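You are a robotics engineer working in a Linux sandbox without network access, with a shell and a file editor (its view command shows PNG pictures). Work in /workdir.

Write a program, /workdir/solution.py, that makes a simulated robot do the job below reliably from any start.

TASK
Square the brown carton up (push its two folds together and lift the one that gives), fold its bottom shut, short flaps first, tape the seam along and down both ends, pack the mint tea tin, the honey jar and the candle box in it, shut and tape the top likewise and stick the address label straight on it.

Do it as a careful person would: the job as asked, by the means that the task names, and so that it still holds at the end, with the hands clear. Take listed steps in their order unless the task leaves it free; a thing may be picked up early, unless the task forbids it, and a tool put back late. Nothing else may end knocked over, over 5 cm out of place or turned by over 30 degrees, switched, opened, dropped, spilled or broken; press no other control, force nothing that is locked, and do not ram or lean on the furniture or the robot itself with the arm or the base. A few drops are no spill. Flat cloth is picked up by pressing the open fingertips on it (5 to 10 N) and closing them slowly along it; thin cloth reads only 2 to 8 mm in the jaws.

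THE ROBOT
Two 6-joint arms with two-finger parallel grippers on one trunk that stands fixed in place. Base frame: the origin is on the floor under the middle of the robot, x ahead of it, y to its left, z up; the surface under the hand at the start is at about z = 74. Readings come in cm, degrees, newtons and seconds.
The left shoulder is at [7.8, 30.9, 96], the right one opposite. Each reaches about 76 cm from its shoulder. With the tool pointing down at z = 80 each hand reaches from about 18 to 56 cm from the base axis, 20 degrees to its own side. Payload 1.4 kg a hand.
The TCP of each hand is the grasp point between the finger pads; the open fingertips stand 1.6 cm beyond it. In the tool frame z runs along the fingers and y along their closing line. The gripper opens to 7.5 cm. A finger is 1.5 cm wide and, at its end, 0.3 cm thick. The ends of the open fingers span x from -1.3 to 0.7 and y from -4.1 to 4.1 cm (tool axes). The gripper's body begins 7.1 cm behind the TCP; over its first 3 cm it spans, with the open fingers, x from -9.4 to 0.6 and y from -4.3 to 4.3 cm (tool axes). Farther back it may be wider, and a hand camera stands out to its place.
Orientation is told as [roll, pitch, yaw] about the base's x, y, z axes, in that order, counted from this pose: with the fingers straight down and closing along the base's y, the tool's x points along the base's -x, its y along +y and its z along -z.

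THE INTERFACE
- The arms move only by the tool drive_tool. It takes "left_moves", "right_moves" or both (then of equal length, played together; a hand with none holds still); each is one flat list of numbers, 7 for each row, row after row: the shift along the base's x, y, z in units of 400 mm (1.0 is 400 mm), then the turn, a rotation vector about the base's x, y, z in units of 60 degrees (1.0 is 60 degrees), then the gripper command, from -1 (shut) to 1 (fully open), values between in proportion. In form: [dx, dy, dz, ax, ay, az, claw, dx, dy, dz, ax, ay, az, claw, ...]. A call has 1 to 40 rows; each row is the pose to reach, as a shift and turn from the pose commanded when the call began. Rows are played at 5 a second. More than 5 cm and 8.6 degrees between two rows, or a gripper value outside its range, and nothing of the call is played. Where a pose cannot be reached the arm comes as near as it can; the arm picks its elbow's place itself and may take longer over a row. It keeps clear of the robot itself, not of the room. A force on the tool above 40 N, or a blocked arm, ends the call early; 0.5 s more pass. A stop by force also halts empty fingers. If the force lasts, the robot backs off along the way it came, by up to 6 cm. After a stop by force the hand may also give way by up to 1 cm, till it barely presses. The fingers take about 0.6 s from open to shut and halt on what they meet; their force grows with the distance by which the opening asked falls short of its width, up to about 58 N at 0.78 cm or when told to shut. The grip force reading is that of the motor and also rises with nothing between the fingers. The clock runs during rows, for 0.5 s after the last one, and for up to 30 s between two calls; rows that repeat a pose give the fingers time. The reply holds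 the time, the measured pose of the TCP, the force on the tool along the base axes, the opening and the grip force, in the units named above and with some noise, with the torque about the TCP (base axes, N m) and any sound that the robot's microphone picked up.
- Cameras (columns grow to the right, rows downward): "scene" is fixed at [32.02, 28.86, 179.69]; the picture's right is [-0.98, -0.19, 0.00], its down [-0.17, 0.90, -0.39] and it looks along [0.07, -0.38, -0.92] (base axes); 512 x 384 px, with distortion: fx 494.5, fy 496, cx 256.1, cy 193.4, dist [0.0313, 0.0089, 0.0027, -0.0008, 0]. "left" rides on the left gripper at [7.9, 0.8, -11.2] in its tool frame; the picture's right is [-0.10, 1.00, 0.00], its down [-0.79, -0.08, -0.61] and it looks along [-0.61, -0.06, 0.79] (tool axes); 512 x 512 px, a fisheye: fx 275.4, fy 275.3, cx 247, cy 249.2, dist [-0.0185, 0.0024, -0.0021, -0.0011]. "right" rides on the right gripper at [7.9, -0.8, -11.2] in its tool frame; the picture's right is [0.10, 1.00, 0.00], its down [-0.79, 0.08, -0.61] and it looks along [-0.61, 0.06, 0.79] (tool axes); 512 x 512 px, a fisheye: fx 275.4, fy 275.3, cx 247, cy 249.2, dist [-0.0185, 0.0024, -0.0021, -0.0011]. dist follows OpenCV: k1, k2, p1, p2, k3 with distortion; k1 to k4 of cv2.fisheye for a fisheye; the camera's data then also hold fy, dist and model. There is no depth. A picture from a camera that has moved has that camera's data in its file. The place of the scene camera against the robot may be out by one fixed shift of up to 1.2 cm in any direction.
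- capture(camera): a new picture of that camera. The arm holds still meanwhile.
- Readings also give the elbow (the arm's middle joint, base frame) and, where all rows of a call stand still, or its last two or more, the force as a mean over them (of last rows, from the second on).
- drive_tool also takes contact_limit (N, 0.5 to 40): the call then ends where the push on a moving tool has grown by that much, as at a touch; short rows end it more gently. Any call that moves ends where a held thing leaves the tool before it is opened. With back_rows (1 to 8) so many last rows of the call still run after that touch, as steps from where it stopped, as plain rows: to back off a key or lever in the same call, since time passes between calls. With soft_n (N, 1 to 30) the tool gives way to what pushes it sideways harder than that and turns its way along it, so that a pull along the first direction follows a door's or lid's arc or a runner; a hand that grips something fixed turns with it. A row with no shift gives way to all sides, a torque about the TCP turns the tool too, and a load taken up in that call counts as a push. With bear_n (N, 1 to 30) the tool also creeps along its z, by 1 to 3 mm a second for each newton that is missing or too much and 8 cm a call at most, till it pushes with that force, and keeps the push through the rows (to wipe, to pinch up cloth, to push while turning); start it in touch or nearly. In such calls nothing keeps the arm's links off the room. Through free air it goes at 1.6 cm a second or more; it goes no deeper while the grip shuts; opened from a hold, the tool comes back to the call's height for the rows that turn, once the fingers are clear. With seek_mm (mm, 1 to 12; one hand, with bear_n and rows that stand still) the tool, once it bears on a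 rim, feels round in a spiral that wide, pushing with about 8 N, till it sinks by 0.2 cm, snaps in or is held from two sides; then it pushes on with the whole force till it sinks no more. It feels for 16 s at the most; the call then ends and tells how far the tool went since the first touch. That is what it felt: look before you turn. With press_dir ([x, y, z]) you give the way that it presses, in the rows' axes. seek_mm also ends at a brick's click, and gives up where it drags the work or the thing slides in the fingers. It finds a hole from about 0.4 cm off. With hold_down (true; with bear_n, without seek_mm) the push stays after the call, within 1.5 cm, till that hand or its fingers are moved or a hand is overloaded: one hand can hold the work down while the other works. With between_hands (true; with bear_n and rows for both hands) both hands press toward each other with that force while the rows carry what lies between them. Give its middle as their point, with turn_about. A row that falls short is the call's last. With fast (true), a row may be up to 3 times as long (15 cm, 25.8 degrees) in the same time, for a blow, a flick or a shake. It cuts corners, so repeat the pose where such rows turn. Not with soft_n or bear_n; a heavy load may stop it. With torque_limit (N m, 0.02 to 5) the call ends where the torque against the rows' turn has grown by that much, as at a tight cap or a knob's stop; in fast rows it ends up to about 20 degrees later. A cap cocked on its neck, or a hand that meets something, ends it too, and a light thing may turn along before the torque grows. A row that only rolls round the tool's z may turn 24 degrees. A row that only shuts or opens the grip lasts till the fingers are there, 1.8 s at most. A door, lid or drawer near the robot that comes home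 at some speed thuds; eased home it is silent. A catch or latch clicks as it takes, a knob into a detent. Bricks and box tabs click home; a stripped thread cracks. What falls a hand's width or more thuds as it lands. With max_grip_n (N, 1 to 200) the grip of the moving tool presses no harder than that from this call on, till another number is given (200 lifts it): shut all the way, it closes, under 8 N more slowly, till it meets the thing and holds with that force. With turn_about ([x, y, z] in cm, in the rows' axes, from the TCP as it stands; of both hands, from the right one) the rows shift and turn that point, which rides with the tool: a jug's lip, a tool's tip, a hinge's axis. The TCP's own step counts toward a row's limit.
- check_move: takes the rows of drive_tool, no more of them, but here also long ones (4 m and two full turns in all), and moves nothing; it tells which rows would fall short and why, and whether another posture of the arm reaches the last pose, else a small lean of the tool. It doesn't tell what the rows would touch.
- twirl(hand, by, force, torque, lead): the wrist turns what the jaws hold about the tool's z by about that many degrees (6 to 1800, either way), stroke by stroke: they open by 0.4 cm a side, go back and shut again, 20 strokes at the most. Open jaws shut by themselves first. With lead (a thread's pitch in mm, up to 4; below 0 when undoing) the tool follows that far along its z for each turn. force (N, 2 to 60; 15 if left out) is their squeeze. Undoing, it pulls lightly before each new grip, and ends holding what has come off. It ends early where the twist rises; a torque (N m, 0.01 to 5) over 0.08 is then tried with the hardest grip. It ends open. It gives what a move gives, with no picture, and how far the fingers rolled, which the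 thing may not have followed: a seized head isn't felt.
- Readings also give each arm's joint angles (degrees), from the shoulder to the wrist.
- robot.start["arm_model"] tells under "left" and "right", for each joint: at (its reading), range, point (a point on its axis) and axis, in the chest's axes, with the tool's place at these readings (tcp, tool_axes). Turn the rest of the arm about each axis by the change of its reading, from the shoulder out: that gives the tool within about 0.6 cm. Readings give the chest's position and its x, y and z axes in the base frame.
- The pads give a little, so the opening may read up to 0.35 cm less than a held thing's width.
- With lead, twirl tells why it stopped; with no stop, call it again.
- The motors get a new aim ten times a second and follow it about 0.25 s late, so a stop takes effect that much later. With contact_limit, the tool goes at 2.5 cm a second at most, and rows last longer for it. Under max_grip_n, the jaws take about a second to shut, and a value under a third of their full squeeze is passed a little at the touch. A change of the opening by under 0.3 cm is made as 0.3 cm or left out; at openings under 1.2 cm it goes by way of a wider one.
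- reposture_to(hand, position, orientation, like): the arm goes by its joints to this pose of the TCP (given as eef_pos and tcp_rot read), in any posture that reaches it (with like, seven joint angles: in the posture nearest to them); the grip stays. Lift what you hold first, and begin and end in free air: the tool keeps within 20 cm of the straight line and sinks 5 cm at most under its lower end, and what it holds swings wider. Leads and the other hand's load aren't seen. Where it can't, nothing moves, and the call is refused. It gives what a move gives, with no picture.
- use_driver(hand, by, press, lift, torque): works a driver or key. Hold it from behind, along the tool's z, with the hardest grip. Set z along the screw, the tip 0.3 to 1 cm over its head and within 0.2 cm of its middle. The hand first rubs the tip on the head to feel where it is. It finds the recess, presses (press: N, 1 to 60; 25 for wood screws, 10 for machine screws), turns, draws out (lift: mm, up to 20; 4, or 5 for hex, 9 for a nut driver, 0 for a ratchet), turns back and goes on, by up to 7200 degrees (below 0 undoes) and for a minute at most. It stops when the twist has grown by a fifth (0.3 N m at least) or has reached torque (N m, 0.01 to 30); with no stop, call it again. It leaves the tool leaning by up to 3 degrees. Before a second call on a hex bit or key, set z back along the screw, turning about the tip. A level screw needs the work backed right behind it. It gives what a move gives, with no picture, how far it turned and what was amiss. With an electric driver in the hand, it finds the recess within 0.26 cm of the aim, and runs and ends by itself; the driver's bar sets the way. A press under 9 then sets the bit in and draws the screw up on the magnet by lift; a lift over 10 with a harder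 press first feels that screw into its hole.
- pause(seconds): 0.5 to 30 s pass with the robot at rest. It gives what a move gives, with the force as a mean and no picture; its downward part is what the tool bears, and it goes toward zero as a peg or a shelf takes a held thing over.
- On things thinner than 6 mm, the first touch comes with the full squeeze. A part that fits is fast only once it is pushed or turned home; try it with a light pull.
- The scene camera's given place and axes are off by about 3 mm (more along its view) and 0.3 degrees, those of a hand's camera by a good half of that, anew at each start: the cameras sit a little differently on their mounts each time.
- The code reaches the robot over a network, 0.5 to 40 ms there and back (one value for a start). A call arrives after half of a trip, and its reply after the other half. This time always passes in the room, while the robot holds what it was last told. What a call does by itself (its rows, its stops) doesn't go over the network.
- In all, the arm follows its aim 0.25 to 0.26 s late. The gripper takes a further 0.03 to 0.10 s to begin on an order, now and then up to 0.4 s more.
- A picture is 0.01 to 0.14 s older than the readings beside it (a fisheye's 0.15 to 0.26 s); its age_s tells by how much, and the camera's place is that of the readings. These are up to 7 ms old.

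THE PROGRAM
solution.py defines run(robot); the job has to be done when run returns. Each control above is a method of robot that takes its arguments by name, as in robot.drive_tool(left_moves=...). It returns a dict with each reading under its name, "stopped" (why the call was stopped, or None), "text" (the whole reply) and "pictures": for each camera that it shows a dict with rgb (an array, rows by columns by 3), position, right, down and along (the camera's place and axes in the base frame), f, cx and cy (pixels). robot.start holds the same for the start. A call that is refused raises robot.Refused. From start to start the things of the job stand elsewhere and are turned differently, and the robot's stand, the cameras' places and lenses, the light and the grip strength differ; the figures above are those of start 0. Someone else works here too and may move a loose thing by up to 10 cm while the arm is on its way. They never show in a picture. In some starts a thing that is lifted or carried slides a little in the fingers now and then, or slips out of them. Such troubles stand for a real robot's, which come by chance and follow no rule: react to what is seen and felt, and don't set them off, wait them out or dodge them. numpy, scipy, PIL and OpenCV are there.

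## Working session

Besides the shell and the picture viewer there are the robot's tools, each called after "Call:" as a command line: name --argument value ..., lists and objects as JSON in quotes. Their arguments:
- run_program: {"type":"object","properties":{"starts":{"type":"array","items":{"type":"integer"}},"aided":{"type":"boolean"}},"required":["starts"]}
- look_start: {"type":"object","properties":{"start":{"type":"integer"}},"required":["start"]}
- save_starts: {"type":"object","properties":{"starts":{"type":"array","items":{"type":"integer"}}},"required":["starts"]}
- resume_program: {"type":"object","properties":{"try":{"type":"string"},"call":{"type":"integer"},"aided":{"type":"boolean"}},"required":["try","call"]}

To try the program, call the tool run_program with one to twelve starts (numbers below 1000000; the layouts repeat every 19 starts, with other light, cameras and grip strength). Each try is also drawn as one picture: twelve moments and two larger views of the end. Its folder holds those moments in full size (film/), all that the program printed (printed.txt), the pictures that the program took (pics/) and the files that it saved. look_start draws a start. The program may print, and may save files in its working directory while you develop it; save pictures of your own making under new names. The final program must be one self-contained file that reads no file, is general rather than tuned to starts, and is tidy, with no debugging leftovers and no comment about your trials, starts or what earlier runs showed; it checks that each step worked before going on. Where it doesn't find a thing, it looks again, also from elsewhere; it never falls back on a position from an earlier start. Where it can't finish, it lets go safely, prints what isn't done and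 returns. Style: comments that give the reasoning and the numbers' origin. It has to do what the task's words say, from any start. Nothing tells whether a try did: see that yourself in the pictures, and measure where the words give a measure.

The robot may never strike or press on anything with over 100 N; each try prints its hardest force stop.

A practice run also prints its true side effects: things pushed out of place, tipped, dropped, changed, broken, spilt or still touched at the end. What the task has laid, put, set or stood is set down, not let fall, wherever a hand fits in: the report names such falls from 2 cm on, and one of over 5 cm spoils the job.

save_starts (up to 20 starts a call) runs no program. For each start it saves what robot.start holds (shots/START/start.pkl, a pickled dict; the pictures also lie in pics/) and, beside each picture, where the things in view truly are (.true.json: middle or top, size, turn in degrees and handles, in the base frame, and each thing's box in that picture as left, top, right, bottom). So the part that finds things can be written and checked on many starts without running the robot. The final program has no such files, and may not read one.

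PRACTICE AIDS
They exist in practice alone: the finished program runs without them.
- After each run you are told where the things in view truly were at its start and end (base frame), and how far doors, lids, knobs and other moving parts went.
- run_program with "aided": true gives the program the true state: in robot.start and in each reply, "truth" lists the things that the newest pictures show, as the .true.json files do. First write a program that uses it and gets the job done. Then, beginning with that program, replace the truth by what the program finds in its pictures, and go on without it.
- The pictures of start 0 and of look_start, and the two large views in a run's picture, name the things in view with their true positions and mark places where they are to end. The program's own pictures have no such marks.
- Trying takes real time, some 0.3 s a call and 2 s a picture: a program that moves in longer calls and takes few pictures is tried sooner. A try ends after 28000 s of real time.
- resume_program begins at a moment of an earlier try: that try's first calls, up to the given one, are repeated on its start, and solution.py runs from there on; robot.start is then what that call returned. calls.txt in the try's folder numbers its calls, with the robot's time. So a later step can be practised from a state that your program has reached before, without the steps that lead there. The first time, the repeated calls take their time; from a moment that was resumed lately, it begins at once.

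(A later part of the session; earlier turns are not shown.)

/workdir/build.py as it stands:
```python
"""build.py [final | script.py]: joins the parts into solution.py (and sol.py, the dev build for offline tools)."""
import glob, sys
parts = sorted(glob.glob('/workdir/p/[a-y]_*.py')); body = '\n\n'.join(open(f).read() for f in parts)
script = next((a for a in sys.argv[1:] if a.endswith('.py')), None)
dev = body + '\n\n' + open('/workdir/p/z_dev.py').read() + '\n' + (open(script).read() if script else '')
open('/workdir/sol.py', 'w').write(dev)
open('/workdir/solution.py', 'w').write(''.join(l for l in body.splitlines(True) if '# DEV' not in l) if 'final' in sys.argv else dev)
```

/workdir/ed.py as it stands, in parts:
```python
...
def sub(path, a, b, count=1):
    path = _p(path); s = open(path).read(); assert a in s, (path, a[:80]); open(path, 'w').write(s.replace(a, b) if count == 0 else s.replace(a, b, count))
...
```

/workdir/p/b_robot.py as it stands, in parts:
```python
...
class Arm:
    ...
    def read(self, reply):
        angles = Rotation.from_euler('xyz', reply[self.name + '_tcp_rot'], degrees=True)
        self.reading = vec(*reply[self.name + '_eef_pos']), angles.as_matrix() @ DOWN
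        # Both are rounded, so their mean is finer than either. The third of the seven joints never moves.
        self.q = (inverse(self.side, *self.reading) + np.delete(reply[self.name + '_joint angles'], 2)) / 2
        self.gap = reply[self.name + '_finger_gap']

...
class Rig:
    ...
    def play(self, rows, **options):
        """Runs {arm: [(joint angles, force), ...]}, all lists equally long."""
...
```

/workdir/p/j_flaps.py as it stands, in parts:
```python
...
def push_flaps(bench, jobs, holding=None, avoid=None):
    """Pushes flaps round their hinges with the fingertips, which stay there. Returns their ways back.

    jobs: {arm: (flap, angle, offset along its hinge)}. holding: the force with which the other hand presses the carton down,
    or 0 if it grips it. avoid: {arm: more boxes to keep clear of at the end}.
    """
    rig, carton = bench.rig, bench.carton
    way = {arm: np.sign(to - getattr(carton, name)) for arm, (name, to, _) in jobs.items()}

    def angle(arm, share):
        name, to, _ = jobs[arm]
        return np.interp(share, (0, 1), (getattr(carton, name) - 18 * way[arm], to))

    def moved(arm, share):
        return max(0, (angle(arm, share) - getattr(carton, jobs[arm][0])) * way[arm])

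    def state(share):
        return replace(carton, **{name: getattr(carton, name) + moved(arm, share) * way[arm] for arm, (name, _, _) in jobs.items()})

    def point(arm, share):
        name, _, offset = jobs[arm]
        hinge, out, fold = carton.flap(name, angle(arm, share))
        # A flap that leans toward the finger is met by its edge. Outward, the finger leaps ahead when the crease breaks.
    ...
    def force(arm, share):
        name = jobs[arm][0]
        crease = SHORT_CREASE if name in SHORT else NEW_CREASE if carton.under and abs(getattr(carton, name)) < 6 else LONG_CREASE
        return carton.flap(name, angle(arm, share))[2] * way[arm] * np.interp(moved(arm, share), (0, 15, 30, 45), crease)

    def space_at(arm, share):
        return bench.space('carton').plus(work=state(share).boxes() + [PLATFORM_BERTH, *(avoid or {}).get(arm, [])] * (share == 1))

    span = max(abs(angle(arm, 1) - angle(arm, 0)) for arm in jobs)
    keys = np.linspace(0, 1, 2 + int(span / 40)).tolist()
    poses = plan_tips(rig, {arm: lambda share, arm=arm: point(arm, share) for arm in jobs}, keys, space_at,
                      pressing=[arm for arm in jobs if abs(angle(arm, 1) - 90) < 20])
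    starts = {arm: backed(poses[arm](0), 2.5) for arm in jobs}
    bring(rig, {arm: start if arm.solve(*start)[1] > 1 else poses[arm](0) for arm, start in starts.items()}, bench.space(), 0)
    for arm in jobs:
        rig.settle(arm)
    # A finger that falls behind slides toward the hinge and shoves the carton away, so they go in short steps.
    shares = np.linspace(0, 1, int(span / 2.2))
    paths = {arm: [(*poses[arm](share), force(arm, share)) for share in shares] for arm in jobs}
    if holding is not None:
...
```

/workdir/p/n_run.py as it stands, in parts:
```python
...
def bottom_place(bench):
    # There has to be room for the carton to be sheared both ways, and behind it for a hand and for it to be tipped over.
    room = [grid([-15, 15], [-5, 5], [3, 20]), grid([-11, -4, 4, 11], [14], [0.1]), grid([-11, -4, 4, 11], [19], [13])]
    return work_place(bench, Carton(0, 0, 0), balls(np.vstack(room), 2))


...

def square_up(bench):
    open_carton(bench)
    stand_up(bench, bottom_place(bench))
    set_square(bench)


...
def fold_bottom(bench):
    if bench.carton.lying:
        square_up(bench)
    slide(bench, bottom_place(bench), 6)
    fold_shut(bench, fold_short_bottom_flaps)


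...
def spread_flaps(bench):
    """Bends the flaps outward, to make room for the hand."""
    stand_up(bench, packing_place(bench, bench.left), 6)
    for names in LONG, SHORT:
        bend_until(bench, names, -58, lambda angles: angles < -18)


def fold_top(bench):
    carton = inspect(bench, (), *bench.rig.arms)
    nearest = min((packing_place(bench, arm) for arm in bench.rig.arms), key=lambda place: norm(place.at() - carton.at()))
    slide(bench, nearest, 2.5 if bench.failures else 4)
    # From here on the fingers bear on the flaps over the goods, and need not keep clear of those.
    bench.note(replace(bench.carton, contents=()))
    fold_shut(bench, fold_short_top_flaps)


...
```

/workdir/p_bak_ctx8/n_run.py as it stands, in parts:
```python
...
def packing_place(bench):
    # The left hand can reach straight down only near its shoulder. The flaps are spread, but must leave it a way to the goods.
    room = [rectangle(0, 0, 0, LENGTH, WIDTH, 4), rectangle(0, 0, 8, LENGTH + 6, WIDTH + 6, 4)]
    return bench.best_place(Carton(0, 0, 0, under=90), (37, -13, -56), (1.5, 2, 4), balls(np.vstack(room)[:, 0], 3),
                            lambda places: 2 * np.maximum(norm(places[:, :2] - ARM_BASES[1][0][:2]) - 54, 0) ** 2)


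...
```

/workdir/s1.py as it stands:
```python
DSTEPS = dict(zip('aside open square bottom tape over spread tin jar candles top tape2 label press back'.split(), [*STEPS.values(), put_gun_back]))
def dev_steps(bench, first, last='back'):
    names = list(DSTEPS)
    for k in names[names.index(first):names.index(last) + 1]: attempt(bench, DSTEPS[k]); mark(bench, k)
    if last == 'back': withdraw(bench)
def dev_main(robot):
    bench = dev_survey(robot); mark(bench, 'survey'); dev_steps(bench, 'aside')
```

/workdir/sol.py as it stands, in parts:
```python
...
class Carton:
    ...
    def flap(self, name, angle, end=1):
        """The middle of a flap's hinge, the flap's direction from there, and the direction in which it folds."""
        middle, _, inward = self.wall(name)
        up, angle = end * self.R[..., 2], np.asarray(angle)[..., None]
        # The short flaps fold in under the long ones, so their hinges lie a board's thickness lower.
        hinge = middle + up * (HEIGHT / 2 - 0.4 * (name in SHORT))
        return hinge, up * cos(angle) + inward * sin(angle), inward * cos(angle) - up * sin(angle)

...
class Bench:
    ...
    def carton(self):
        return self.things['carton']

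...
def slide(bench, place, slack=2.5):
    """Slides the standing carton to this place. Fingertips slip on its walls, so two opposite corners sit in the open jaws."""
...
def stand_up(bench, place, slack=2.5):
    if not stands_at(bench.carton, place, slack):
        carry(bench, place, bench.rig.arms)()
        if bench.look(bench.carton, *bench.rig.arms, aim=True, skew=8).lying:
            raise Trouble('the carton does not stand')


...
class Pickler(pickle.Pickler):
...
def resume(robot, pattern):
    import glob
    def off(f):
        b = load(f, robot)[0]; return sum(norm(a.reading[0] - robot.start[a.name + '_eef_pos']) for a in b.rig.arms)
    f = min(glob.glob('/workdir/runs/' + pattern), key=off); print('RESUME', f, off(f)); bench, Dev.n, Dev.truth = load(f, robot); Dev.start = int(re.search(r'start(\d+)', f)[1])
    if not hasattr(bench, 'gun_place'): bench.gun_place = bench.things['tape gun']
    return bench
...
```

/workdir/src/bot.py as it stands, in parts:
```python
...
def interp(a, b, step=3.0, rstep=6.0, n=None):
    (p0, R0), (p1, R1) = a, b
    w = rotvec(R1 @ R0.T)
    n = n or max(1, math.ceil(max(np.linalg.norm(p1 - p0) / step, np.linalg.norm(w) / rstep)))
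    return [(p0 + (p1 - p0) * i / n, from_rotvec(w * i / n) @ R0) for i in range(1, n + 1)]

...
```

```bash
cd /workdir && for f in runs/13[013]_*/out.txt; do echo -n "${f:5:13} "; awk '/MARK candles/{f=1} /MARK top/{f=0} f' $f | grep -B1 "FLAPS right" | grep LOOK | head -1 | cut -c14-70; done; awk '/MARK candles/{f=1} /RETRY/{if(f){print; exit}} f' runs/133_start3017/out.txt | grep -v "^\[\(9\|10[0-7]\)" | cut -c1-250
```

```text
130_start1005  41.2 -11.7 -55.3 skew 92 moved 0.3 -0.2 -0.6 score 0.56 
130_start1006  32.6 -15.3 -49.7 skew 94 moved 0.3 -0.6 -1.9 score 0.59 
130_start1007  38.2 -22.3 -57.1 skew 93 moved 0.5 -0.2 -1.3 score 0.56 
130_start1008  39.9 -23.6 -53.0 skew 92 moved 2.4 -1.9 2.8 score 0.56 e
130_start1009  36.3 -13.4 -52.3 skew 92 moved 0.1 -0.0 -0.6 score 0.51 
130_start1015  37.3 -21.4 -56.2 skew 93 moved -0.1 0.6 -0.3 score 0.56 
130_start1018  40.2 -15.4 -57.4 skew 94 moved 2.2 -2.5 -0.5 score 0.50 
130_start1019  36.9 -12.6 -56.1 skew 93 moved 0.1 -0.1 0.3 score 0.57 e
131_start1998  32.4 -18.4 -55.8 skew 92 moved 0.5 -0.4 -1.4 score 0.54 
131_start1999  39.0 -24.2 -56.4 skew 92 moved 1.5 -2.5 -0.6 score 0.57 
131_start2000  37.1 -13.3 -56.7 skew 94 moved 0.1 -0.2 -1.0 score 0.55 
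131_start2001  37.1 -13.9 -54.5 skew 93 moved 0.0 -0.7 -0.7 score 0.57 
131_start2002  36.0 -16.4 -54.2 skew 93 moved -0.1 -0.0 -0.2 score 0.55
131_start2004  37.0 -13.6 -55.6 skew 92 moved 0.5 -0.1 -1.5 score 0.44 
131_start2008  33.8 -15.4 -56.9 skew 92 moved 0.9 -0.9 -2.5 score 0.52 
131_start2009 133_start3002  37.2 -21.7 -55.6 skew 93 moved 0.0 0.0 0.5 score 0.63 er
133_start3003  37.4 -21.7 -57.4 skew 93 moved 0.0 0.0 -1.0 score 0.50 e
133_start3004  36.9 -14.8 -56.8 skew 92 moved 1.0 -0.9 -2.3 score 0.61 
133_start3012  37.1 -21.7 -56.5 skew 93 moved 0.2 -0.4 -1.1 score 0.61 
133_start3016  37.2 -14.9 -59.6 skew 93 moved 0.4 -0.5 -1.2 score 0.55 
133_start3017  36.5 -17.2 -54.3 skew 93 moved 0.9 -0.2 -1.5 score 0.58 
133_start3018  37.8 -14.4 -57.4 skew 93 moved 0.5 -0.7 -1.5 score 0.59 
133_start3020 MARK candles call 989 cpu 76 clock None
  LOOK carton 34.5 -15.3 -42.5 skew 92 moved 0.1 -0.2 0.0 score 0.48 err 0.1 -0.0 0.0 1.5
  place carton 35.7 -16.9 -53.9 cost 11.6
  place carton 37.1 -22.0 -56.0 cost 0.0
      m 9 c 2.5      m 16 c 2.5      m 28 c 2.5      m 35 c 2.1  hand take the carton's corner left [-21.    0.4  49.8   0.4] 3
      m 31 c 2.4      m 24 c 4.2      m 40 c 2.4      m 34 c 4.2  hand take the carton's corner right [ 0.1  0.2 48.2  0.9] 0
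  LOOK carton 34.4 -15.3 -42.9 skew 92 moved -0.2 -0.0 -0.3 score 0.49 err -0.1 -0.0 0.0 1.1
  LOOK carton 35.6 -16.9 -52.9 skew 92 moved -0.0 -0.0 1.0 score 0.58 err 0.1 0.1 0.0 1.1
  SLIDE err -0.0 -0.0 1.0 [-21.   0.  50.   0.] [ 0.  0. 48.  1.] rb=92 Bt=-38 ft=-31 rt=-35 lt=-36 th=88 41.7 -12.2 79.0 y-54 t90
  tips left cost 10 [[0.65, -0.4, -0.64], [0.51, -0.39, -0.77]]
  tips right cost 22 [[0.1, 0.86, -0.5], [0.33, 0.37, -0.87]]
  tips left cost 10 [[0.65, -0.4, -0.64], [0.51, -0.39, -0.77]]
  tips right cost 22 [[0.1, 0.86, -0.5], [0.33, 0.37, -0.87]]
[1080] l 31.3 -3.9 89.0 e 0.2 -0.1 0.1 F -4 5 -1 | r 43.8 -24.4 89.3 e -0.0 -0.1 -0.2 F 7 -4 -0 | rb=92 rt=3 lt=-14 ft=-31 Bt=-38 th=88 41.7 -12.2 79.0 y-54 t90
[1082] l 31.6 -4.3 89.2 e -0.0 0.1 -0.1 F -4 5 0 | r 43.4 -23.9 89.3 e -0.0 0.0 0.0 F 7 -4 0 | rb=92 rt=10 lt=-12 ft=-31 Bt=-38 th=88 41.7 -12.2 79.0 y-54 t90
[1084] l 31.9 -4.7 89.3 e -0.1 0.3 -0.3 F -4 5 -0 | r 42.9 -23.4 89.1 e 0.0 -0.1 -0.1 F 7 -4 1 | rb=92 rt=16 lt=-9 ft=-31 Bt=-38 th=88 41.7 -12.2 79.0 y-54 t90
[1086] l 32.3 -5.1 89.3 e -0.1 0.3 -0.3 F -4 6 -0 | r 42.5 -22.9 88.9 e 0.1 -0.3 -0.2 F 6 -3 0 | rb=92 rt=22 lt=-3 ft=-31 Bt=-38 th=88 41.7 -12.2 79.0 y-54 t90
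[1088] l 32.6 -5.5 89.3 e -0.1 0.2 -0.4 F -4 5 0 | r 42.1 -22.4 88.7 e 0.3 -0.5 -0.2 F 6 -4 1 | rb=92 rt=26 lt=4 ft=-31 Bt=-38 th=88 41.7 -12.2 79.0 y-54 t90
[1090] l 32.9 -5.9 89.3 e -0.1 0.2 -0.3 F -3 6 -0 | r 41.7 -21.9 88.3 e 0.3 -0.5 -0.1 F 6 -5 2 | rb=92 rt=34 lt=10 ft=-31 Bt=-38 th=88 41.7 -12.2 79.0 y-54 t90
[1092] l 33.2 -6.3 89.2 e -0.0 -0.1 0.1 F -3 5 -0 | r 41.4 -21.5 87.9 e 0.2 -0.3 -0.1 F 7 -5 2 | rb=92 rt=43 lt=16 ft=-31 Bt=-38 th=88 41.7 -12.2 79.0 y-54 t90
[1094] l 33.6 -6.7 89.0 e -0.2 0.2 -0.3 F -4 5 -0 | r 41.1 -21.1 87.4 e 0.1 -0.3 -0.1 F 6 -6 3 | rb=92 rt=51 lt=20 ft=-31 Bt=-38 th=88 41.7 -12.2 79.0 y-54 t90
[1096] l 33.9 -7.0 88.9 e 0.0 0.1 -0.1 F -4 5 1 | r 40.8 -20.8 86.9 e 0.1 -0.2 -0.1 F 6 -4 2 | rb=92 rt=60 lt=27 ft=-31 Bt=-38 th=88 41.7 -12.2 79.0 y-54 t90
[1098] l 34.2 -7.4 88.6 e -0.0 0.2 -0.1 F -4 5 2 | r 40.5 -20.5 86.3 e 0.1 0.1 0.1 F 6 -4 3 | rb=92 rt=67 lt=32 ft=-31 Bt=-38 th=88 41.7 -12.2 79.0 y-54 t90
[1100] l 34.5 -7.7 88.4 e -0.1 0.2 -0.1 F -6 6 2 | r 40.3 -20.3 85.7 e 0.0 0.2 0.1 F 5 -4 2 | rb=92 rt=75 lt=37 ft=-31 Bt=-38 th=88 41.7 -12.2 79.0 y-54 t90
[1102] l 34.7 -8.1 88.1 e -0.1 0.1 -0.1 F -6 6 2 | r 40.2 -20.1 85.0 e 0.0 0.2 0.1 F 5 -4 2 | rb=92 rt=82 lt=42 ft=-31 Bt=-38 th=88 41.7 -12.2 79.0 y-54 t90
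[1104] l 35.0 -8.4 87.8 e -0.1 0.1 -0.1 F -5 6 2 | r 40.1 -20.0 84.4 e 0.0 0.2 0.1 F 6 -2 3 | rb=92 rt=89 lt=47 ft=-31 Bt=-38 th=88 41.7 -12.2 79.0 y-54 t90
[1106] l 35.2 -8.6 87.4 e -0.1 0.1 -0.2 F -4 6 2 | r 40.1 -19.9 83.7 e 0.0 0.1 0.1 F 5 -1 2 | rb=92 rt=96 lt=54 ft=-31 Bt=-38 th=88 41.7 -12.2 79.0 y-54 t90
[1108] l 35.4 -8.9 87.0 e -0.3 -0.0 -0.1 F -5 6 3 | r 40.1 -19.9 83.0 e 0.1 0.0 0.0 F 5 -1 3 | rb=92 rt=105 lt=58 ft=-31 Bt=-38 th=88 41.7 -12.2 79.0 y-54 t90
[1110] l 35.6 -9.1 86.6 e -0.3 0.0 -0.0 F -4 6 3 | r 40.1 -20.0 82.3 e 0.0 -0.0 0.1 F 4 -0 3 | rb=92 rt=111 lt=64 ft=-31 Bt=-38 th=88 41.7 -12.2 79.0 y-54 t90
[1112] l 35.8 -9.3 86.1 e -0.3 -0.0 -0.3 F -4 6 4 | r 40.2 -20.1 81.6 e -1.3 0.1 -0.6 F 4 1 1 | rb=92 rt=119 lt=73 ft=-31 Bt=-38 th=88 41.7 -12.2 79.0 y-54 t90
[1114] l 35.9 -9.5 85.6 e 0.4 -0.4 0.4 F -5 5 4 | r 40.4 -20.3 81.0 e -0.0 0.2 -0.1 F 3 1 1 | rb=92 rt=120 lt=70 ft=-31 th=88 42.6 -12.9 79.0 y-55 t90
[1116] l 36.0 -9.6 85.2 e 0.3 -0.4 0.4 F -4 4 4 | r 40.6 -20.5 80.4 e 0.2 -0.0 0.1 F 3 1 0 | rb=92 rt=126 lt=76 ft=-31 th=88 42.6 -12.9 79.0 y-55 t90
[1118] l 36.1 -9.7 84.7 e 0.3 -0.4 0.5 F -4 4 5 | r 40.8 -20.8 79.8 e -0.0 0.0 0.0 F 2 1 -0 | rb=92 rt=132 lt=82 ft=-31 th=88 42.6 -12.9 79.0 y-55 t90
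[1120] l 36.2 -9.8 84.1 e 0.2 -0.4 0.4 F -2 4 5 | r 41.1 -21.2 79.3 e 0.3 -0.0 0.2 F 1 1 1 | rb=92 rt=138 lt=88 ft=-31 th=88 42.6 -12.9 79.0 y-55 t90
[1122] l 36.2 -9.8 83.6 e 0.1 -0.4 0.4 F -1 2 3 | r 41.4 -21.6 78.8 e 0.1 -0.1 0.2 F -1 0 3 | rb=92 rt=143 lt=94 ft=-31 th=88 42.6 -12.9 79.0 y-55 t90
[1124] l 36.2 -9.8 83.1 e 0.4 0.3 0.1 F 1 -0 7 | r 41.8 -22.0 78.4 e 0.1 -0.0 0.0 F -1 2 4 | rb=92 rt=149 lt=104 ft=-31 th=88 42.6 -12.9 79.0 y-55 t90
[1126] l 36.2 -9.8 82.8 e 0.4 0.0 0.2 F 1 -1 5 | r 42.1 -22.3 78.2 e -0.1 -0.1 0.0 F -1 2 4 | rb=92 rt=153 lt=106 ft=-31 th=88 42.6 -12.9 79.0 y-55 t90
[1128] l 36.2 -9.8 82.8 e 0.2 -0.3 -0.4 F 2 -1 15 | rb=92 rt=153 lt=106 ft=-31 th=88 42.6 -12.9 79.0 y-55 t90
[1131] r 40.2 -20.1 85.0 e 0.4 -0.1 0.0 F -6 -0 -1 | rb=92 rt=93 lt=106 ft=-31 Bt=-38 th=88 42.6 -12.9 79.0 y-55 t90
[1133] r 42.3 -21.9 86.8 e 0.3 -0.1 0.1 F -6 1 0 | rb=92 lt=106 rt=93 ft=-31 Bt=-38 th=88 42.6 -12.9 79.0 y-55 t90
[1135] r 33.6 -24.3 98.6 e 0.1 -0.3 0.3 F 3 -1 2 | rb=92 lt=106 ft=-31 Bt=-38 rt=93 th=88 42.6 -12.9 79.0 y-55 t90
  LOOK carton 36.5 -17.2 -54.3 skew 93 moved 0.9 -0.2 -1.5 score 0.58 err 0.2 0.4 0.0 0.7
  FLAPS right 93 (0.74) | true rb=92 lt=106 ft=-31 Bt=-38 rt=93 th=88 42.6 -12.9 79.0 y-55 t90
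  tips right cost 4 [[0.35, 0.54, -0.77], [0.33, 0.37, -0.87]]
[1139] r 24.5 -26.4 89.6 e -0.0 -0.1 -0.1 F 2 -1 0 | rb=92 lt=106 Bt=-38 ft=-31 rt=93 th=87 42.6 -12.9 79.0 y-55 t90
[1141] r 24.5 -26.4 89.6 e 0.0 -0.1 -0.1 F 1 -2 -0 | rb=92 lt=106 Bt=-38 ft=-31 rt=93 th=87 42.6 -12.9 79.0 y-55 t90
[1143] r 25.3 -25.0 87.7 e -0.3 0.2 0.0 F -1 -1 2 | l 36.2 -9.8 82.8 e 0.3 -0.3 -0.5 F 2 -2 14 | rb=92 lt=106 Bt=-38 ft=-31 rt=93 th=87 42.6 -12.9 79.0 y-55 t90
[1145] r 25.9 -24.6 88.2 e 0.3 -0.3 -0.0 F -3 2 0 | l 36.2 -9.8 82.8 e 0.3 -0.3 -0.5 F 2 -2 15 | rb=92 Bt=-38 lt=106 ft=-31 rt=93 th=87 42.6 -12.9 79.0 y-55 t90
[1147] r 26.5 -24.2 88.6 e 0.1 -0.1 0.0 F -2 1 0 | l 36.2 -9.8 82.8 e 0.3 -0.3 -0.5 F 2 -2 15 | rb=92 Bt=-37 lt=106 ft=-31 rt=93 th=87 42.6 -12.9 79.0 y-55 t90
[1149] r 27.1 -23.8 88.9 e -0.2 0.0 -0.1 F -3 1 0 | l 36.2 -9.8 82.8 e 0.3 -0.5 -0.5 F 1 -2 14 | rb=92 Bt=-32 lt=106 ft=-31 rt=93 th=87 42.6 -12.9 79.0 y-55 t90
[1151] r 27.7 -23.4 89.1 e -0.2 0.1 0.0 F -4 1 -0 | l 36.2 -9.8 82.8 e 0.2 -0.6 -0.5 F 2 -1 14 | rb=92 Bt=-24 lt=106 ft=-31 rt=93 th=87 42.6 -12.9 79.0 y-55 t90
[1153] r 28.2 -22.9 89.2 e -0.0 0.1 0.1 F -5 1 0 | l 36.2 -9.8 82.8 e -0.1 -0.8 -0.5 F 2 -1 14 | rb=92 Bt=-17 lt=106 ft=-31 rt=93 th=87 42.6 -12.9 79.0 y-55 t90
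[1155] r 28.8 -22.6 89.4 e -0.1 0.1 0.0 F -4 -1 -3 | l 36.2 -9.8 82.8 e -0.4 -1.0 -0.5 F 2 -1 14 | rb=92 Bt=-11 lt=106 ft=-31 rt=93 th=87 42.6 -12.8 79.0 y-55 t90
[1156] r 28.8 -22.6 89.4 e -0.1 0.1 0.0 F -4 -1 -3 | l 36.2 -9.8 82.8 e -0.4 -1.0 -0.5 F 2 -1 14 | rb=92 Bt=-11 lt=106 ft=-31 rt=93 th=87 42.6 -12.8 79.0 y-55 t90 !! UNREACHABLE left hand would fall short: row 3 (row 3: the arm would meet the robot's
  !! RETRY left hand would fall short: row 3 (row 3: the arm would meet the robot's body; short by 0.5 cm and 1.0 degrees; no clear posture reaches the last pose from here; it does with the tool turned by [-11.0, 8.0, -5.0] degrees about the base axe
```

```bash
cd /workdir && awk '/MARK open/{f=1} /RETRY/{if(f){print; exit}} f' runs/133_start3017/out.txt | cut -c1-200; cat p/b_robot.py
```

```text
MARK open call 204 cpu 16 clock None
  place carton 38.1 -21.5 -55.6 cost 0.1
[206] l 28.0 44.5 103.4 e -0.1 -0.2 0.0 F 3 1 2 | th=54 40.3 -19.0 74.2 y-86 t0
[208] r 27.8 -44.9 103.6 e -0.0 -0.0 -0.2 F 3 -1 4 | th=54 40.3 -19.0 74.2 y-86 t0
      m 56 c 2.5      m 61 c 1.3      m 37 c 1.6      m 23 c 6.9      m 42 c 9.8      m 23 c 10.5      m 16 c 12.2      m 29 c 12.6  hand take the carton by its flap left [ 5.3 50.   0.5  3.2 41.5  1.
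[210] l 26.8 -24.8 89.1 e -0.2 -0.0 -0.3 F 1 -1 3 | th=54 40.3 -19.0 74.2 y-86 t0
  LOOK carton 40.5 -23.1 -85.1 skew 56 moved -0.2 0.1 0.0 score 0.52 err 0.0 0.4 0.1 0.9
[214] l 31.9 -24.3 86.3 e 0.0 0.2 -0.2 F -2 6 1 | th=54 40.3 -19.0 74.2 y-86 t0
[216] l 31.9 -24.3 86.3 e 0.2 -0.6 0.9 F -1 4 3 gap 0.29 | Bb=-9 ft=3 th=7 38.6 -14.1 79.7 y-89 t28
[218] l 43.5 -18.4 98.8 e -0.3 0.5 -1.5 F 4 -8 1 gap 0.29 | Bb=-2 th=46 30.5 -18.4 86.7 y-56 t85
[220] l 43.5 -18.4 98.8 e -0.2 0.0 -0.3 F 3 -5 -1 gap 0.29 | Bb=-2 th=46 30.6 -19.4 87.8 y-56 t86
[222] l 43.5 -18.4 98.8 e -0.2 0.0 -0.3 F 1 -1 -3 gap 0.29 | Bb=-2 th=46 30.6 -19.4 87.8 y-56 t86
[224] l 43.5 -18.4 98.8 e -0.1 -0.1 -0.0 F -1 1 -4 gap 0.29 | Bb=-2 th=46 30.8 -19.5 88.1 y-56 t86
[226] l 43.5 -18.4 96.0 e 0.1 -0.5 1.0 F 2 -3 2 gap 0.29 | Bb=2 th=41 31.3 -19.0 87.0 y-57 t90
[228] l 43.5 -18.4 96.0 e 0.2 -0.5 1.1 F 0 -2 1 | th=41 31.6 -19.0 86.4 y-59 t90
[230] l 43.4 -18.5 100.8 e 0.4 -0.7 2.0 F -4 7 -3 | th=41 31.6 -19.0 86.4 y-59 t90
[232] l 32.6 -12.4 106.1 e 0.1 -0.1 -0.0 F 2 -2 -1 | th=41 31.6 -19.0 86.4 y-59 t90
[235] r 31.6 -33.1 100.8 e -0.0 0.1 -0.1 F 0 1 1 | th=41 31.6 -19.0 86.4 y-59 t90
  LOOK carton 38.8 -21.4 -59.8 skew 44 moved 0.6 0.1 -4.2 score 0.42 (0.13) err 0.0 -0.2 0.0 -0.8
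      m 26 c 2.2      m 8 c 5.2      m 32 c 5.8      m 27 c 7.5  hand pair left [ 3.8 52.8  0.3  2.7  0.7] 12
      m 24 c 0.3      m 22 c 1.7      m 9 c 3.4      m 24 c 9.0  hand pair right [ -2.4 -20.5  -1.    3.3  20. ] 22
      m 22 c 1.0      m 2 c 3.2      m 34 c 6.0      m 27 c 6.5  hand pair left [ 2.7 55.   0.4  2.5 14.2] 20
      m 24 c 1.2      m 19 c 3.3      m 8 c 3.0      m 27 c 9.0  hand pair right [ -1.  -25.3  -0.9   3.5  16.5] 7
[239] l 46.2 -22.0 101.5 e 0.1 0.0 -0.2 F -7 8 -3 | th=41 31.6 -19.0 86.4 y-59 t90
[241] r 30.7 -19.7 99.9 e -0.0 0.0 0.0 F -2 -2 -4 | th=41 31.6 -19.0 86.4 y-59 t90
  LOOK carton 39.3 -21.6 -59.0 skew 43 moved 0.5 -0.2 0.9 score 0.42 err 0.6 -0.4 0.0 0.0
  !! RETRY the left arm cannot reach [ 46. -21. 102.] ['square_up', 'set_square', 'shear', '__init__', 'take_flaps', 'follow']
# ---------------------------------------------------------------- arms

# The joints are springs. These stiffnesses (N m/rad) and the friction in Arm.lead are fitted to the difference
# between commanded and measured joint angles; the gears' give (degrees per N m) and play to the cameras' places.
STIFFNESS = vec(80, 80, 80, 10, 10, 10)
GIVE = vec(0, 0.045, 0.08, 0.53, 0.9, 0)
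PLAY = vec(0.14, 0.04, 0, 0.04, 0.08, 0.17)
TRIM_LIMIT = vec(4, 4, 4, 12, 12, 8)      # degrees of extra lead, about 12 N at the fingertips
NO_FORCE = np.zeros(3)


class Arm:
    """One arm. Joint angles are always those that it reports; poses are where the tool truly is."""

    def __init__(self, name, reply):
        self.name, self.side = name, 1 if name == 'left' else -1
        self.offsets, self.shift = np.zeros(6), np.zeros(3)       # of the joints' zeros and of the whole arm
        self.eye_shift, self.eye_turn = np.zeros(3), np.eye(3)    # of the camera on its mount
        self.let_go()
        self.read(reply)
        self.rest()
        self.grip = self.gap

    def let_go(self):
        self.cargo = None                 # what it carries, as it last stood, and the tool's pose in that thing's frame
        self.held = np.zeros((0, 4))      # balls (x, y, z, radius) that fill what it carries, in the tool frame
        self.load = (0, np.zeros(3))      # that thing's weight and centre of mass

    def read(self, reply):
        angles = Rotation.from_euler('xyz', reply[self.name + '_tcp_rot'], degrees=True)
        self.reading = vec(*reply[self.name + '_eef_pos']), angles.as_matrix() @ DOWN
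        # Both are rounded, so their mean is finer than either. The third of the seven joints never moves.
        self.q = (inverse(self.side, *self.reading) + np.delete(reply[self.name + '_joint angles'], 2)) / 2
        self.gap = reply[self.name + '_finger_gap']

    def rest(self):
        """Takes the place where the arm stands as its aim, as the robot does after a stop."""
        self.command, self.aim = self.reading, self.q.copy()
        self.heading, self.trim = np.zeros(6), np.zeros(6)

    def true(self, q):
        return q + self.offsets + GIVE * weight_torques(q + self.offsets)

    def pose_at(self, q):
        p, R = forward(self.side, self.true(q))
        return p + self.shift, R

    @property
    def pose(self):
        return self.pose_at(self.q)

    @property
    def goal(self):
        return self.pose_at(self.aim)

    @property
    def tip(self):
        p, R = self.pose
        return p + R @ TIP

    @property
    def lag(self):
        """How far the fingertips stand from their aim: the surest sign of contact on these soft arms."""
        p, R = self.goal
        return self.tip - p - R @ TIP

    def margin(self, q):
        """Degrees to the nearest joint limit, which binds the true and the reported angle, or to a stretched elbow."""
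        low, high = q + np.minimum(self.offsets, 0), q + np.maximum(self.offsets, 0)
        return np.minimum(np.minimum(low - Q_MIN, Q_MAX - high).min(-1) - 1.5, low[..., 2] - 34)

    def solve(self, p, R):
        q = inverse(self.side, p - self.shift, R)
        q = q - GIVE * weight_torques(q) - self.offsets
        return q, self.margin(q)

    def lead(self, q, heading, push):
        """How far the command must lie beyond q for the arm to get there and push with this force (and torque)."""
        p, R, joints, axes = chain(self.side, q + self.offsets)

        def torques(point, force):
            return vec(*[np.cross(point - joint, force) @ axis for joint, axis in zip(joints, axes)]) / 100

        wanted = torques(p, push[:3]) + torques(p + R @ self.load[1], Z * self.load[0])
        if len(push) == 6:
            wanted += np.array(axes) @ push[3:] / 100
        # Friction grows with the weight that a joint bears.
        borne = weight_torques(q + self.offsets)
        friction = vec(0.3, 0.25, 0.3, 0.5, 0.58, 0.55) + vec(0, 0.11, 0.11, 0.4, 1.2, 0) * abs(borne)
        return np.degrees(wanted / STIFFNESS) + heading * friction + vec(0, 0, -0.2, 0, 0, 0) + self.trim


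class Rig:
    """The robot's controls in terms of true poses and of forces."""

    def __init__(self, robot):
        self.robot = robot
        self.left, self.right = self.arms = Arm('left', robot.start), Arm('right', robot.start)
        self.scene_shift, self.scene_turn = np.zeros(3), np.eye(3)

    def other(self, arm):
        return self.right if arm is self.left else self.left

    def capture(self, name):
        return Camera(name, self.robot.capture(camera=name)['pictures'][name], self)

    def play(self, rows, **options):
        """Runs {arm: [(joint angles, force), ...]}, all lists equally long."""
        commands = {}
        for arm, own in rows.items():
            before, heading, commands[arm] = arm.aim, arm.heading, []
            for q, push in own:
                # Friction turns round as soon as a joint has gone a tenth of a degree the other way.
                heading = np.clip(heading + (q - before) / 0.1, -1, 1)
                ahead = np.clip(q + arm.lead(q, heading, push), Q_MIN + 0.3, Q_MAX - 0.3)
                commands[arm].append((forward(arm.side, ahead), q, heading))
                before = q
        # The lead may stretch a row beyond the 5 cm and 8.6 degrees that are allowed.
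        sequence, last = [], {arm: arm.command for arm in rows}
        for row in zip(*commands.values()):
            row = dict(zip(rows, row))
            count = max(steps_between(last[arm], row[arm][0], 4.9, 8.4) for arm in rows)
            parts = {arm: between(last[arm], row[arm][0], count) for arm in rows}
            sequence += [{arm: (parts[arm][i], *row[arm][1:]) for arm in rows} for i in range(count)]
            last = {arm: row[arm][0] for arm in rows}
        while sequence:
            # A call has up to 40 rows. Its turns count from its start, and would flip round at 180 degrees.
            turns = [max(norm(rotvec(row[arm][0][1] @ arm.command[1].T)) for arm in rows) for row in sequence[:40]]
            count = next((i for i, turn in enumerate(turns) if turn > 165), 40)
            self.drive(sequence[:count], options)
            sequence = sequence[count:]

    def drive(self, part, options):
        moves = {}
        for arm in part[0]:
            p0, R0 = arm.command
            poses = [row[arm][0] for row in part]
            moves[arm.name + '_moves'] = [float(v) for p, R in poses
                                          for v in (*(p - p0) / 40, *rotvec(R @ R0.T) / 60, arm.grip / 3.75 - 1)]
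        try:
            # A row that falls short would leave the commanded pose unknown, so the robot is asked first.
            answer = self.robot.check_move(**moves)['text']
            if 'fall short' in answer:
                raise Unreachable(answer)
            reply = self.robot.drive_tool(**moves, **options)
        except self.robot.Refused as refusal:
            raise Stopped(str(refusal))
        for arm in self.arms:
            arm.read(reply)
        why = reply['stopped'] or ' '.join(line for line in reply['text'].split('\n') if 'out of reach' in line)
        if why:
            # A stop also makes the arm that held still give up its command.
            for arm in self.arms if reply['stopped'] else part[0]:
                arm.rest()
            raise Lost(why) if 'left the tool' in why else Stopped(why)
        for arm in part[0]:
            arm.command, arm.aim, arm.heading = part[-1][arm]

    def restate(self, arm):
        """Rows count from the last command. Where the robot's idea of that differs from ours, this tells it outright."""
        p, R = arm.command
        with suppress(self.robot.Refused):
            arm.read(self.robot.reposture_to(hand=arm.name, position=p.tolist(), like=np.insert(arm.q, 2, 0).tolist(),
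                                             orientation=Rotation.from_matrix(R @ DOWN).as_euler('xyz', degrees=True).tolist()))

    def follow(self, paths, step=1.0, hold=0, steer=(), **options):
        """Takes each arm in {arm: [(position, rotation[, force]), ...]} through its poses, in straight lines.

        Arms in steer make up for their lag every third row, and so overcome a resistance that isn't known.
        """
        rows, last = {arm: [] for arm in paths}, {arm: arm.goal for arm in paths}
        for poses in zip(*paths.values()):
            count = max(steps_between(last[arm], pose, step, min(3 * step + 1.5, 7)) for arm, pose in zip(paths, poses))
            for arm, pose in zip(paths, poses):
                for p, R in between(last[arm], pose, count):
                    q, margin = arm.solve(p, R)
                    if margin < -1:
                        raise Trouble(f'the {arm.name} arm cannot reach {p.round()}')
                    rows[arm].append((q, pose[2] if len(pose) > 2 else NO_FORCE))
                last[arm] = pose
        rows = {arm: own + own[-1:] * hold for arm, own in rows.items()}
        total = len(next(iter(rows.values())))
        chunk = 3 if steer else total
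        for i in range(0, total, chunk):
            self.play({arm: own[i:i + chunk] for arm, own in rows.items()}, **options)
            for arm in steer:
                if norm(arm.lag) > 3:
                    raise Trouble(f'the {arm.name} hand is held up')
                arm.trim = np.clip(arm.trim + 0.8 * (arm.aim - arm.q), -TRIM_LIMIT, TRIM_LIMIT)

    def move(self, arm, *poses, **options):
        self.follow({arm: poses}, **options)

    def shift(self, arm, by, **options):
        p, R = arm.goal
        self.move(arm, (p + by, R), **options)

    def settle(self, arm):
        """Works off the few millimetres by which an arm comes to rest beside its aim."""
        for _ in range(3):
            if norm(arm.lag) < 0.15:
                break
            arm.trim = np.clip(arm.trim + 0.8 * (arm.aim - arm.q), -TRIM_LIMIT, TRIM_LIMIT)
            self.move(arm, arm.goal, hold=1)

    def jaws(self, arm, gap, **options):
        arm.grip = float(np.clip(gap, 0, 7.5))
        self.move(arm, arm.goal, hold=6 if gap == 0 else 3, **options)


# ---------------------------------------------------------------- cameras

# What the shut gripper covers of its own camera's picture, and the fisheye's image circle.
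GRIPPER_OUTLINE = np.array([(245, 200), (272, 243), (316, 298), (330, 335), (388, 338), (388, 422), (338, 457), (338, 512),
                            (156, 512), (156, 457), (104, 422), (104, 338), (162, 335), (176, 295), (218, 243)])
HAND_MASK = cv2.fillPoly(cv2.circle(np.zeros((512, 512), np.uint8), (247, 249), 292, 255, -1), [GRIPPER_OUTLINE], 0)


class Camera:
    """One picture with the lens and the place that it was taken from."""

    def __init__(self, name, data, rig):
        self.name, self.rgb = name, data['rgb']
        self.focal, self.centre = vec(data['f'], data.get('fy', data['f'])), vec(data['cx'], data['cy'])
        self.lens, self.fisheye = vec(*data.get('dist', [0] * 5)), data.get('model') == 'fisheye'
        u, _, vt = np.linalg.svd(np.column_stack([data['right'], data['down'], data['along']]))
        self.given = vec(*data['position']), u @ vt
        self.postures = {arm.name: (arm.q - PLAY * arm.heading, arm.gap) for arm in rig.arms}
        self.mask = HAND_MASK if self.fisheye else np.full(self.rgb.shape[:2], 255, np.uint8)
        for arm in rig.arms:
            if arm.name == name:
                p, R = arm.reading
                self.given = (self.given[0] - p) @ R, R.T @ self.given[1]
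        self.place(rig)

    def place(self, rig):
        """Sets the camera's true pose from the rig's calibration."""
        if self.name == 'scene':
            self.p, self.R = self.given[0] + rig.scene_shift, rig.scene_turn @ self.given[1]
        else:
            arm = getattr(rig, self.name)
            p, R = arm.pose_at(self.postures[self.name][0])
            self.p, self.R = p + R @ (self.given[0] + arm.eye_shift), R @ arm.eye_turn @ self.given[1]

    def distort(self, x, y):
        k = self.lens
        r2 = x * x + y * y
        gain = 1 + r2 * (k[0] + r2 * (k[1] + r2 * k[4]))
        return np.stack([x * gain + 2 * k[2] * x * y + k[3] * (r2 + 2 * x * x), y * gain + k[2] * (r2 + 2 * y * y) + 2 * k[3] * x * y], -1)

    def stretch(self, angle):
        k, a2 = self.lens, angle * angle
        return 1 + a2 * (k[0] + a2 * (k[1] + a2 * (k[2] + a2 * k[3])))

    def project(self, points):
        c = (points - self.p) @ self.R
        if self.fisheye:
            r = np.hypot(c[..., 0], c[..., 1]) + 1e-9
            angle = np.minimum(np.arctan2(r, c[..., 2]), 1.4)
            return c[..., :2] * (angle * self.stretch(angle) / r)[..., None] * self.focal + self.centre
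        depth = np.maximum(c[..., 2], 1)
        return self.distort(np.clip(c[..., 0] / depth, -2, 2), np.clip(c[..., 1] / depth, -2, 2)) * self.focal + self.centre

    def rays(self, pixels):
        """Unit vectors toward these pixels, in the camera's axes."""
        seen = (pixels - self.centre) / self.focal
        if self.fisheye:
            r = angle = norm(seen) + 1e-9
            for _ in range(6):
                angle = r / self.stretch(angle)
            return np.c_[seen * (np.sin(angle) / r)[:, None], np.cos(angle)]
        ideal = seen
        for _ in range(6):
            ideal = ideal + seen - self.distort(*ideal.T)
        return unit(np.c_[ideal, np.ones(len(ideal))])
```

```bash
cd /workdir && cat > /tmp/e.py <<'EOF'
from ed import *
sub('n_run.py', '''def square_up(bench):''', '''def leeway(bench):
    """How far the carton may stand from its place while its flaps are bent. After a failure, that may have been too far."""
    return 2.2 if bench.failures else 4


def square_up(bench):''')
sub('n_run.py', "slide(bench, bottom_place(bench), 6)", "slide(bench, bottom_place(bench), leeway(bench))")
sub('n_run.py', "stand_up(bench, packing_place(bench, bench.left), 6)", "stand_up(bench, packing_place(bench, bench.left), leeway(bench) + 2)")
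sub('n_run.py', "slide(bench, nearest, 2.5 if bench.failures else 4)", "slide(bench, nearest, leeway(bench))")
sub('j_flaps.py', '''    way = {arm: np.sign(to - getattr(carton, name)) for arm, (name, to, _) in jobs.items()}

    def angle(arm, share):
        name, to, _ = jobs[arm]
        return np.interp(share, (0, 1), (getattr(carton, name) - 18 * way[arm], to))
''', '''    way = {arm: np.sign(to - getattr(carton, name)) for arm, (name, to, _) in jobs.items()}
    spans = {arm: abs(to - getattr(carton, name)) + 18 for arm, (name, to, _) in jobs.items()}
    span, pressing = max(spans.values()), [arm for arm, (_, to, _) in jobs.items() if abs(to - 90) < 20]

    def angle(arm, share):
        """Both fingers go round at the same rate, so that their forces on the carton cancel."""
        return jobs[arm][1] - way[arm] * max(spans[arm] - span * share, 0)
''')
sub('j_flaps.py', '''        return carton.flap(name, angle(arm, share))[2] * way[arm] * np.interp(moved(arm, share), (0, 15, 30, 45), crease)
''', '''        push = carton.flap(name, angle(arm, share))[2] * way[arm] * np.interp(moved(arm, share), (0, 15, 30, 45), crease)
        # A hand that has laid its flap level holds the carton down while the other goes on.
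        return push - Z * np.interp(span * share - spans[arm], (0, 15), (0, 8)) * (arm in pressing)
''')
sub('j_flaps.py', '''    span = max(abs(angle(arm, 1) - angle(arm, 0)) for arm in jobs)
''', '')
sub('j_flaps.py', ''', keys, space_at,
                      pressing=[arm for arm in jobs if abs(angle(arm, 1) - 90) < 20])''', ''', keys, space_at, pressing=pressing)''')
sub('b_robot.py', '''            self.play({arm: own[i:i + chunk] for arm, own in rows.items()}, **options)
''', '''            self.play_easing({arm: own[i:i + chunk] for arm, own in rows.items()}, 2 * (chunk < 9), **options)
''')
sub('b_robot.py', '''    def restate(self, arm):''', '''    def play_easing(self, rows, times, **options):
        """The robot's guard goes by the command, which lies beyond a hand that pushes. Where it objects, that hand eases off."""
        for _ in range(times):
            try:
                return self.play(rows, **options)
            except Unreachable as why:
                rows = {arm: [(q, force * (0.75 if f'{arm.name} hand would fall' in str(why) else 1)) for q, force in own]
                        for arm, own in rows.items()}
        self.play(rows, **options)

    def restate(self, arm):''')
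EOF
PYTHONPATH=. python3 /tmp/e.py; cat > x1.py <<'EOF'
exec(open('/workdir/s1.py').read())
def dev_main(robot):
    bench = resume(robot, '133_start*/state_candles.pkl')
    dev_steps(bench, 'top', 'top')
EOF
python3 build.py x1.py; python3 lint.py | tail -3
```

```text
undefined dev_main dev_steps
2864 lines 145786 bytes; >120: 140 >140: 12 >150: 6 322
[(637, "if len(q) == 1: print('      m %.0f c %.1f' % (margin[0], cl"), (645, "cost(arm, plans[arm][0][None]); print('  hand', what, arm.na"), (712, "print('  tips', arm.name, 'cost %.0f' % _, [np.round(R[:, 2]"), (1391, "print('  place', thing.name, fmt((x, y, yaw)), 'cost %.1f' %"), (1651, "print('  slack', '%.1f' % ((left.lag - right.lag) @ rz(place"), (1660, "print('  level %.1f' % right.lag[2])  # DEV"), (1762, "cost(self.plans[arm][None]); print('  hand pair', arm.name, "), (1879, "print('  SLIDE err', fmt([getattr(bench.carton, k) - to for "), (1978, "print('  tip', angle, fmt(arm.lag @ carton.R))  # DEV"), (2073, "print(f'  FLAPS {name} {angle:.0f} ({score:.2f}) | true', fl"), (2314, "print('  SIGHT seam %.1f %.1f roller' % (offset, np.degrees("), (2398, "print('  TAPE', name, ' '.join('%d' % v for v in 100 * shows"), (2456, "cost(x[None]); print('  pack', good.name, arm.name, x, '%.0f"), (2563, "cost(x[None]); print('  label', arm.name, x, '%.0f' % least)"), (2712, "print('  !! SURVEY', trouble)  # DEV"), (2729, "print('  !! RETRY', trouble, [f.name for f in traceback.extr"), (2740, "print(f'Nothing is done: {trouble}.')"), (2748, 'print(f\'Not done: {", ".join(list(steps)[number:])}. Reason:'), (2784, 'print(f\'[{Dev.n}]\', \' | \'.join(f"{a.name[0]} {fmt(a.goal[0] '), (2801, "f = min(glob.glob('/workdir/runs/' + pattern), key=off); pri"), (2816, "print('  LOOK', found.name, fmt((found.x, found.y, found.yaw"),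 (2820, "print('MARK', name, 'call', Dev.n, 'cpu %.0f' % time.process"), (2825, "print('gauge', bench.gauge, *[f'| {k[:3]} {fmt(e - bench.gau"), (2833, "save(Dev.pics, 'pics.pkl'); print('wall', round(time.time() "), (2846, "print(f'<{Dev.n}>', fmt(want[::2]), 'F', fmt((press, pull)),")]
```

Call:
resume_program --try "133_start3002" --call 1016 --aided true

```text
start 3002: the program ran to its end; ended at 1228 s after 216 calls; force stops 0; side effects: none; picture: runs/134_start3002/film.png
truly, at the start (base frame, cm): brown carton middle [40.9, -18.6, 74.2], turned -93.0 degrees; mint tea tin middle [34.6, 16.5, 78.0], turned -92.0 degrees; brown carton inside top [36.7, -18.4, 81.8], turned -93.0 degrees; honey jar middle [34.4, 9.1, 77.8], turned -92.0 degrees; candle box middle [34.1, 1.7, 77.1], turned -2.0 degrees; address label middle [53.9, 17.1, 81.5], turned -107.0 degrees; brown carton front bottom flap middle [32.3, -18.1, 74.2], turned to 0.0 degrees (shut 90.0, open 0.0); brown carton left bottom flap middle [32.8, -14.7, 74.8], turned to 0.0 degrees (shut 90.0, open 0.0); brown carton back bottom flap middle [31.4, -33.1, 75.1], turned to 0.0 degrees (shut 90.0, open 0.0); brown carton left wall middle [41.1, -15.1, 74.8], turned to 2.0 degrees (shut 90.0, open 0.0); brown carton back wall middle [40.0, -33.6, 75.1], turned to 178.0 degrees (shut 90.0, open 0.0); brown carton front top flap middle [49.5, -19.1, 74.2], turned to 0.0 degrees (shut 90.0, open 0.0); brown carton left top flap middle [49.3, -15.6, 74.8], turned to 0.0 degrees (shut 90.0, open 0.0); brown carton back top flap middle [48.6, -34.1, 75.1], turned to 0.0 degrees (shut 90.0, open 0.0); red tape gun middle [44.3, -52.2, 76.9], turned -7.0 degrees; gift tray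 middle [34.4, 9.1, 74.7], turned -92.0 degrees
truly, at the end (base frame, cm): brown carton middle [43.7, -17.3, 79.0], turned -57.0 degrees; mint tea tin middle [35.1, -13.7, 78.1], turned -56.0 degrees; candle box middle [37.3, -23.2, 76.8], turned 34.0 degrees; address label middle [53.9, 17.1, 81.5], turned -107.0 degrees; brown carton back top flap middle [33.8, -24.5, 86.1], turned to 53.2 degrees (shut 90.0, open 0.0); brown carton left top flap middle [33.6, -15.5, 83.5], turned to 88.7 degrees (shut 90.0, open 0.0); brown carton front top flap middle [41.2, -18.9, 86.1], turned to 52.6 degrees (shut 90.0, open 0.0); brown carton right top flap middle [41.4, -28.0, 82.9], turned to 97.8 degrees (shut 90.0, open 0.0); brown carton back wall middle [31.2, -26.2, 79.0], turned to 92.5 degrees (shut 90.0, open 0.0); brown carton left wall middle [31.3, -12.4, 79.0], turned to 87.5 degrees (shut 90.0, open 0.0); brown carton right wall middle [43.6, -31.1, 79.0], turned to 87.5 degrees (shut 90.0, open 0.0); brown carton right bottom flap middle [41.4, -28.0, 74.9], turned to 94.6 degrees (shut 90.0, open 0.0); brown carton left bottom flap middle [33.6, -15.5, 74.5], turned to 89.7 degrees (shut 90.0, open 0.0); brown carton front bottom flap middle [40.5, -19.4, 74.2], turned to 90.0 degrees (shut 90.0, open 0.0); gift tray middle [34.4, 9.1, 74.7], turned -92.0 degrees; red tape gun middle [43.7, -64.5, 76.9], turned 18.0 degrees
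truly, parts that move: brown carton front bottom flap turns from 90 (shut) to 0 (open) degrees: 0 at the start, -53.1 to 90.4 on the way, 90 at the end; brown carton left bottom flap turns from 90 (shut) to 0 (open) degrees: 0 at the start, 0 to 154.3 on the way, 89.7 at the end; brown carton back bottom flap turns from 90 (shut) to 0 (open) degrees: 0 at the start, -52.6 to 90.5 on the way, 90 at the end; brown carton left wall turns from 90 (shut) to 0 (open) degrees: 2 at the start, 2 to 135 on the way, 87.5 at the end; brown carton back wall turns from 90 (shut) to 0 (open) degrees: 178 at the start, 45 to 178 on the way, 92.5 at the end; brown carton front top flap turns from 90 (shut) to 0 (open) degrees: 0 at the start, -59.5 to 90.3 on the way, 52.6 at the end; brown carton left top flap turns from 90 (shut) to 0 (open) degrees: 0 at the start, -63 to 106.5 on the way, 88.7 at the end; brown carton back top flap turns from 90 (shut) to 0 (open) degrees: 0 at the start, -58.5 to 90.5 on the way, 53.2 at the end
wall 208 cpu 10
```

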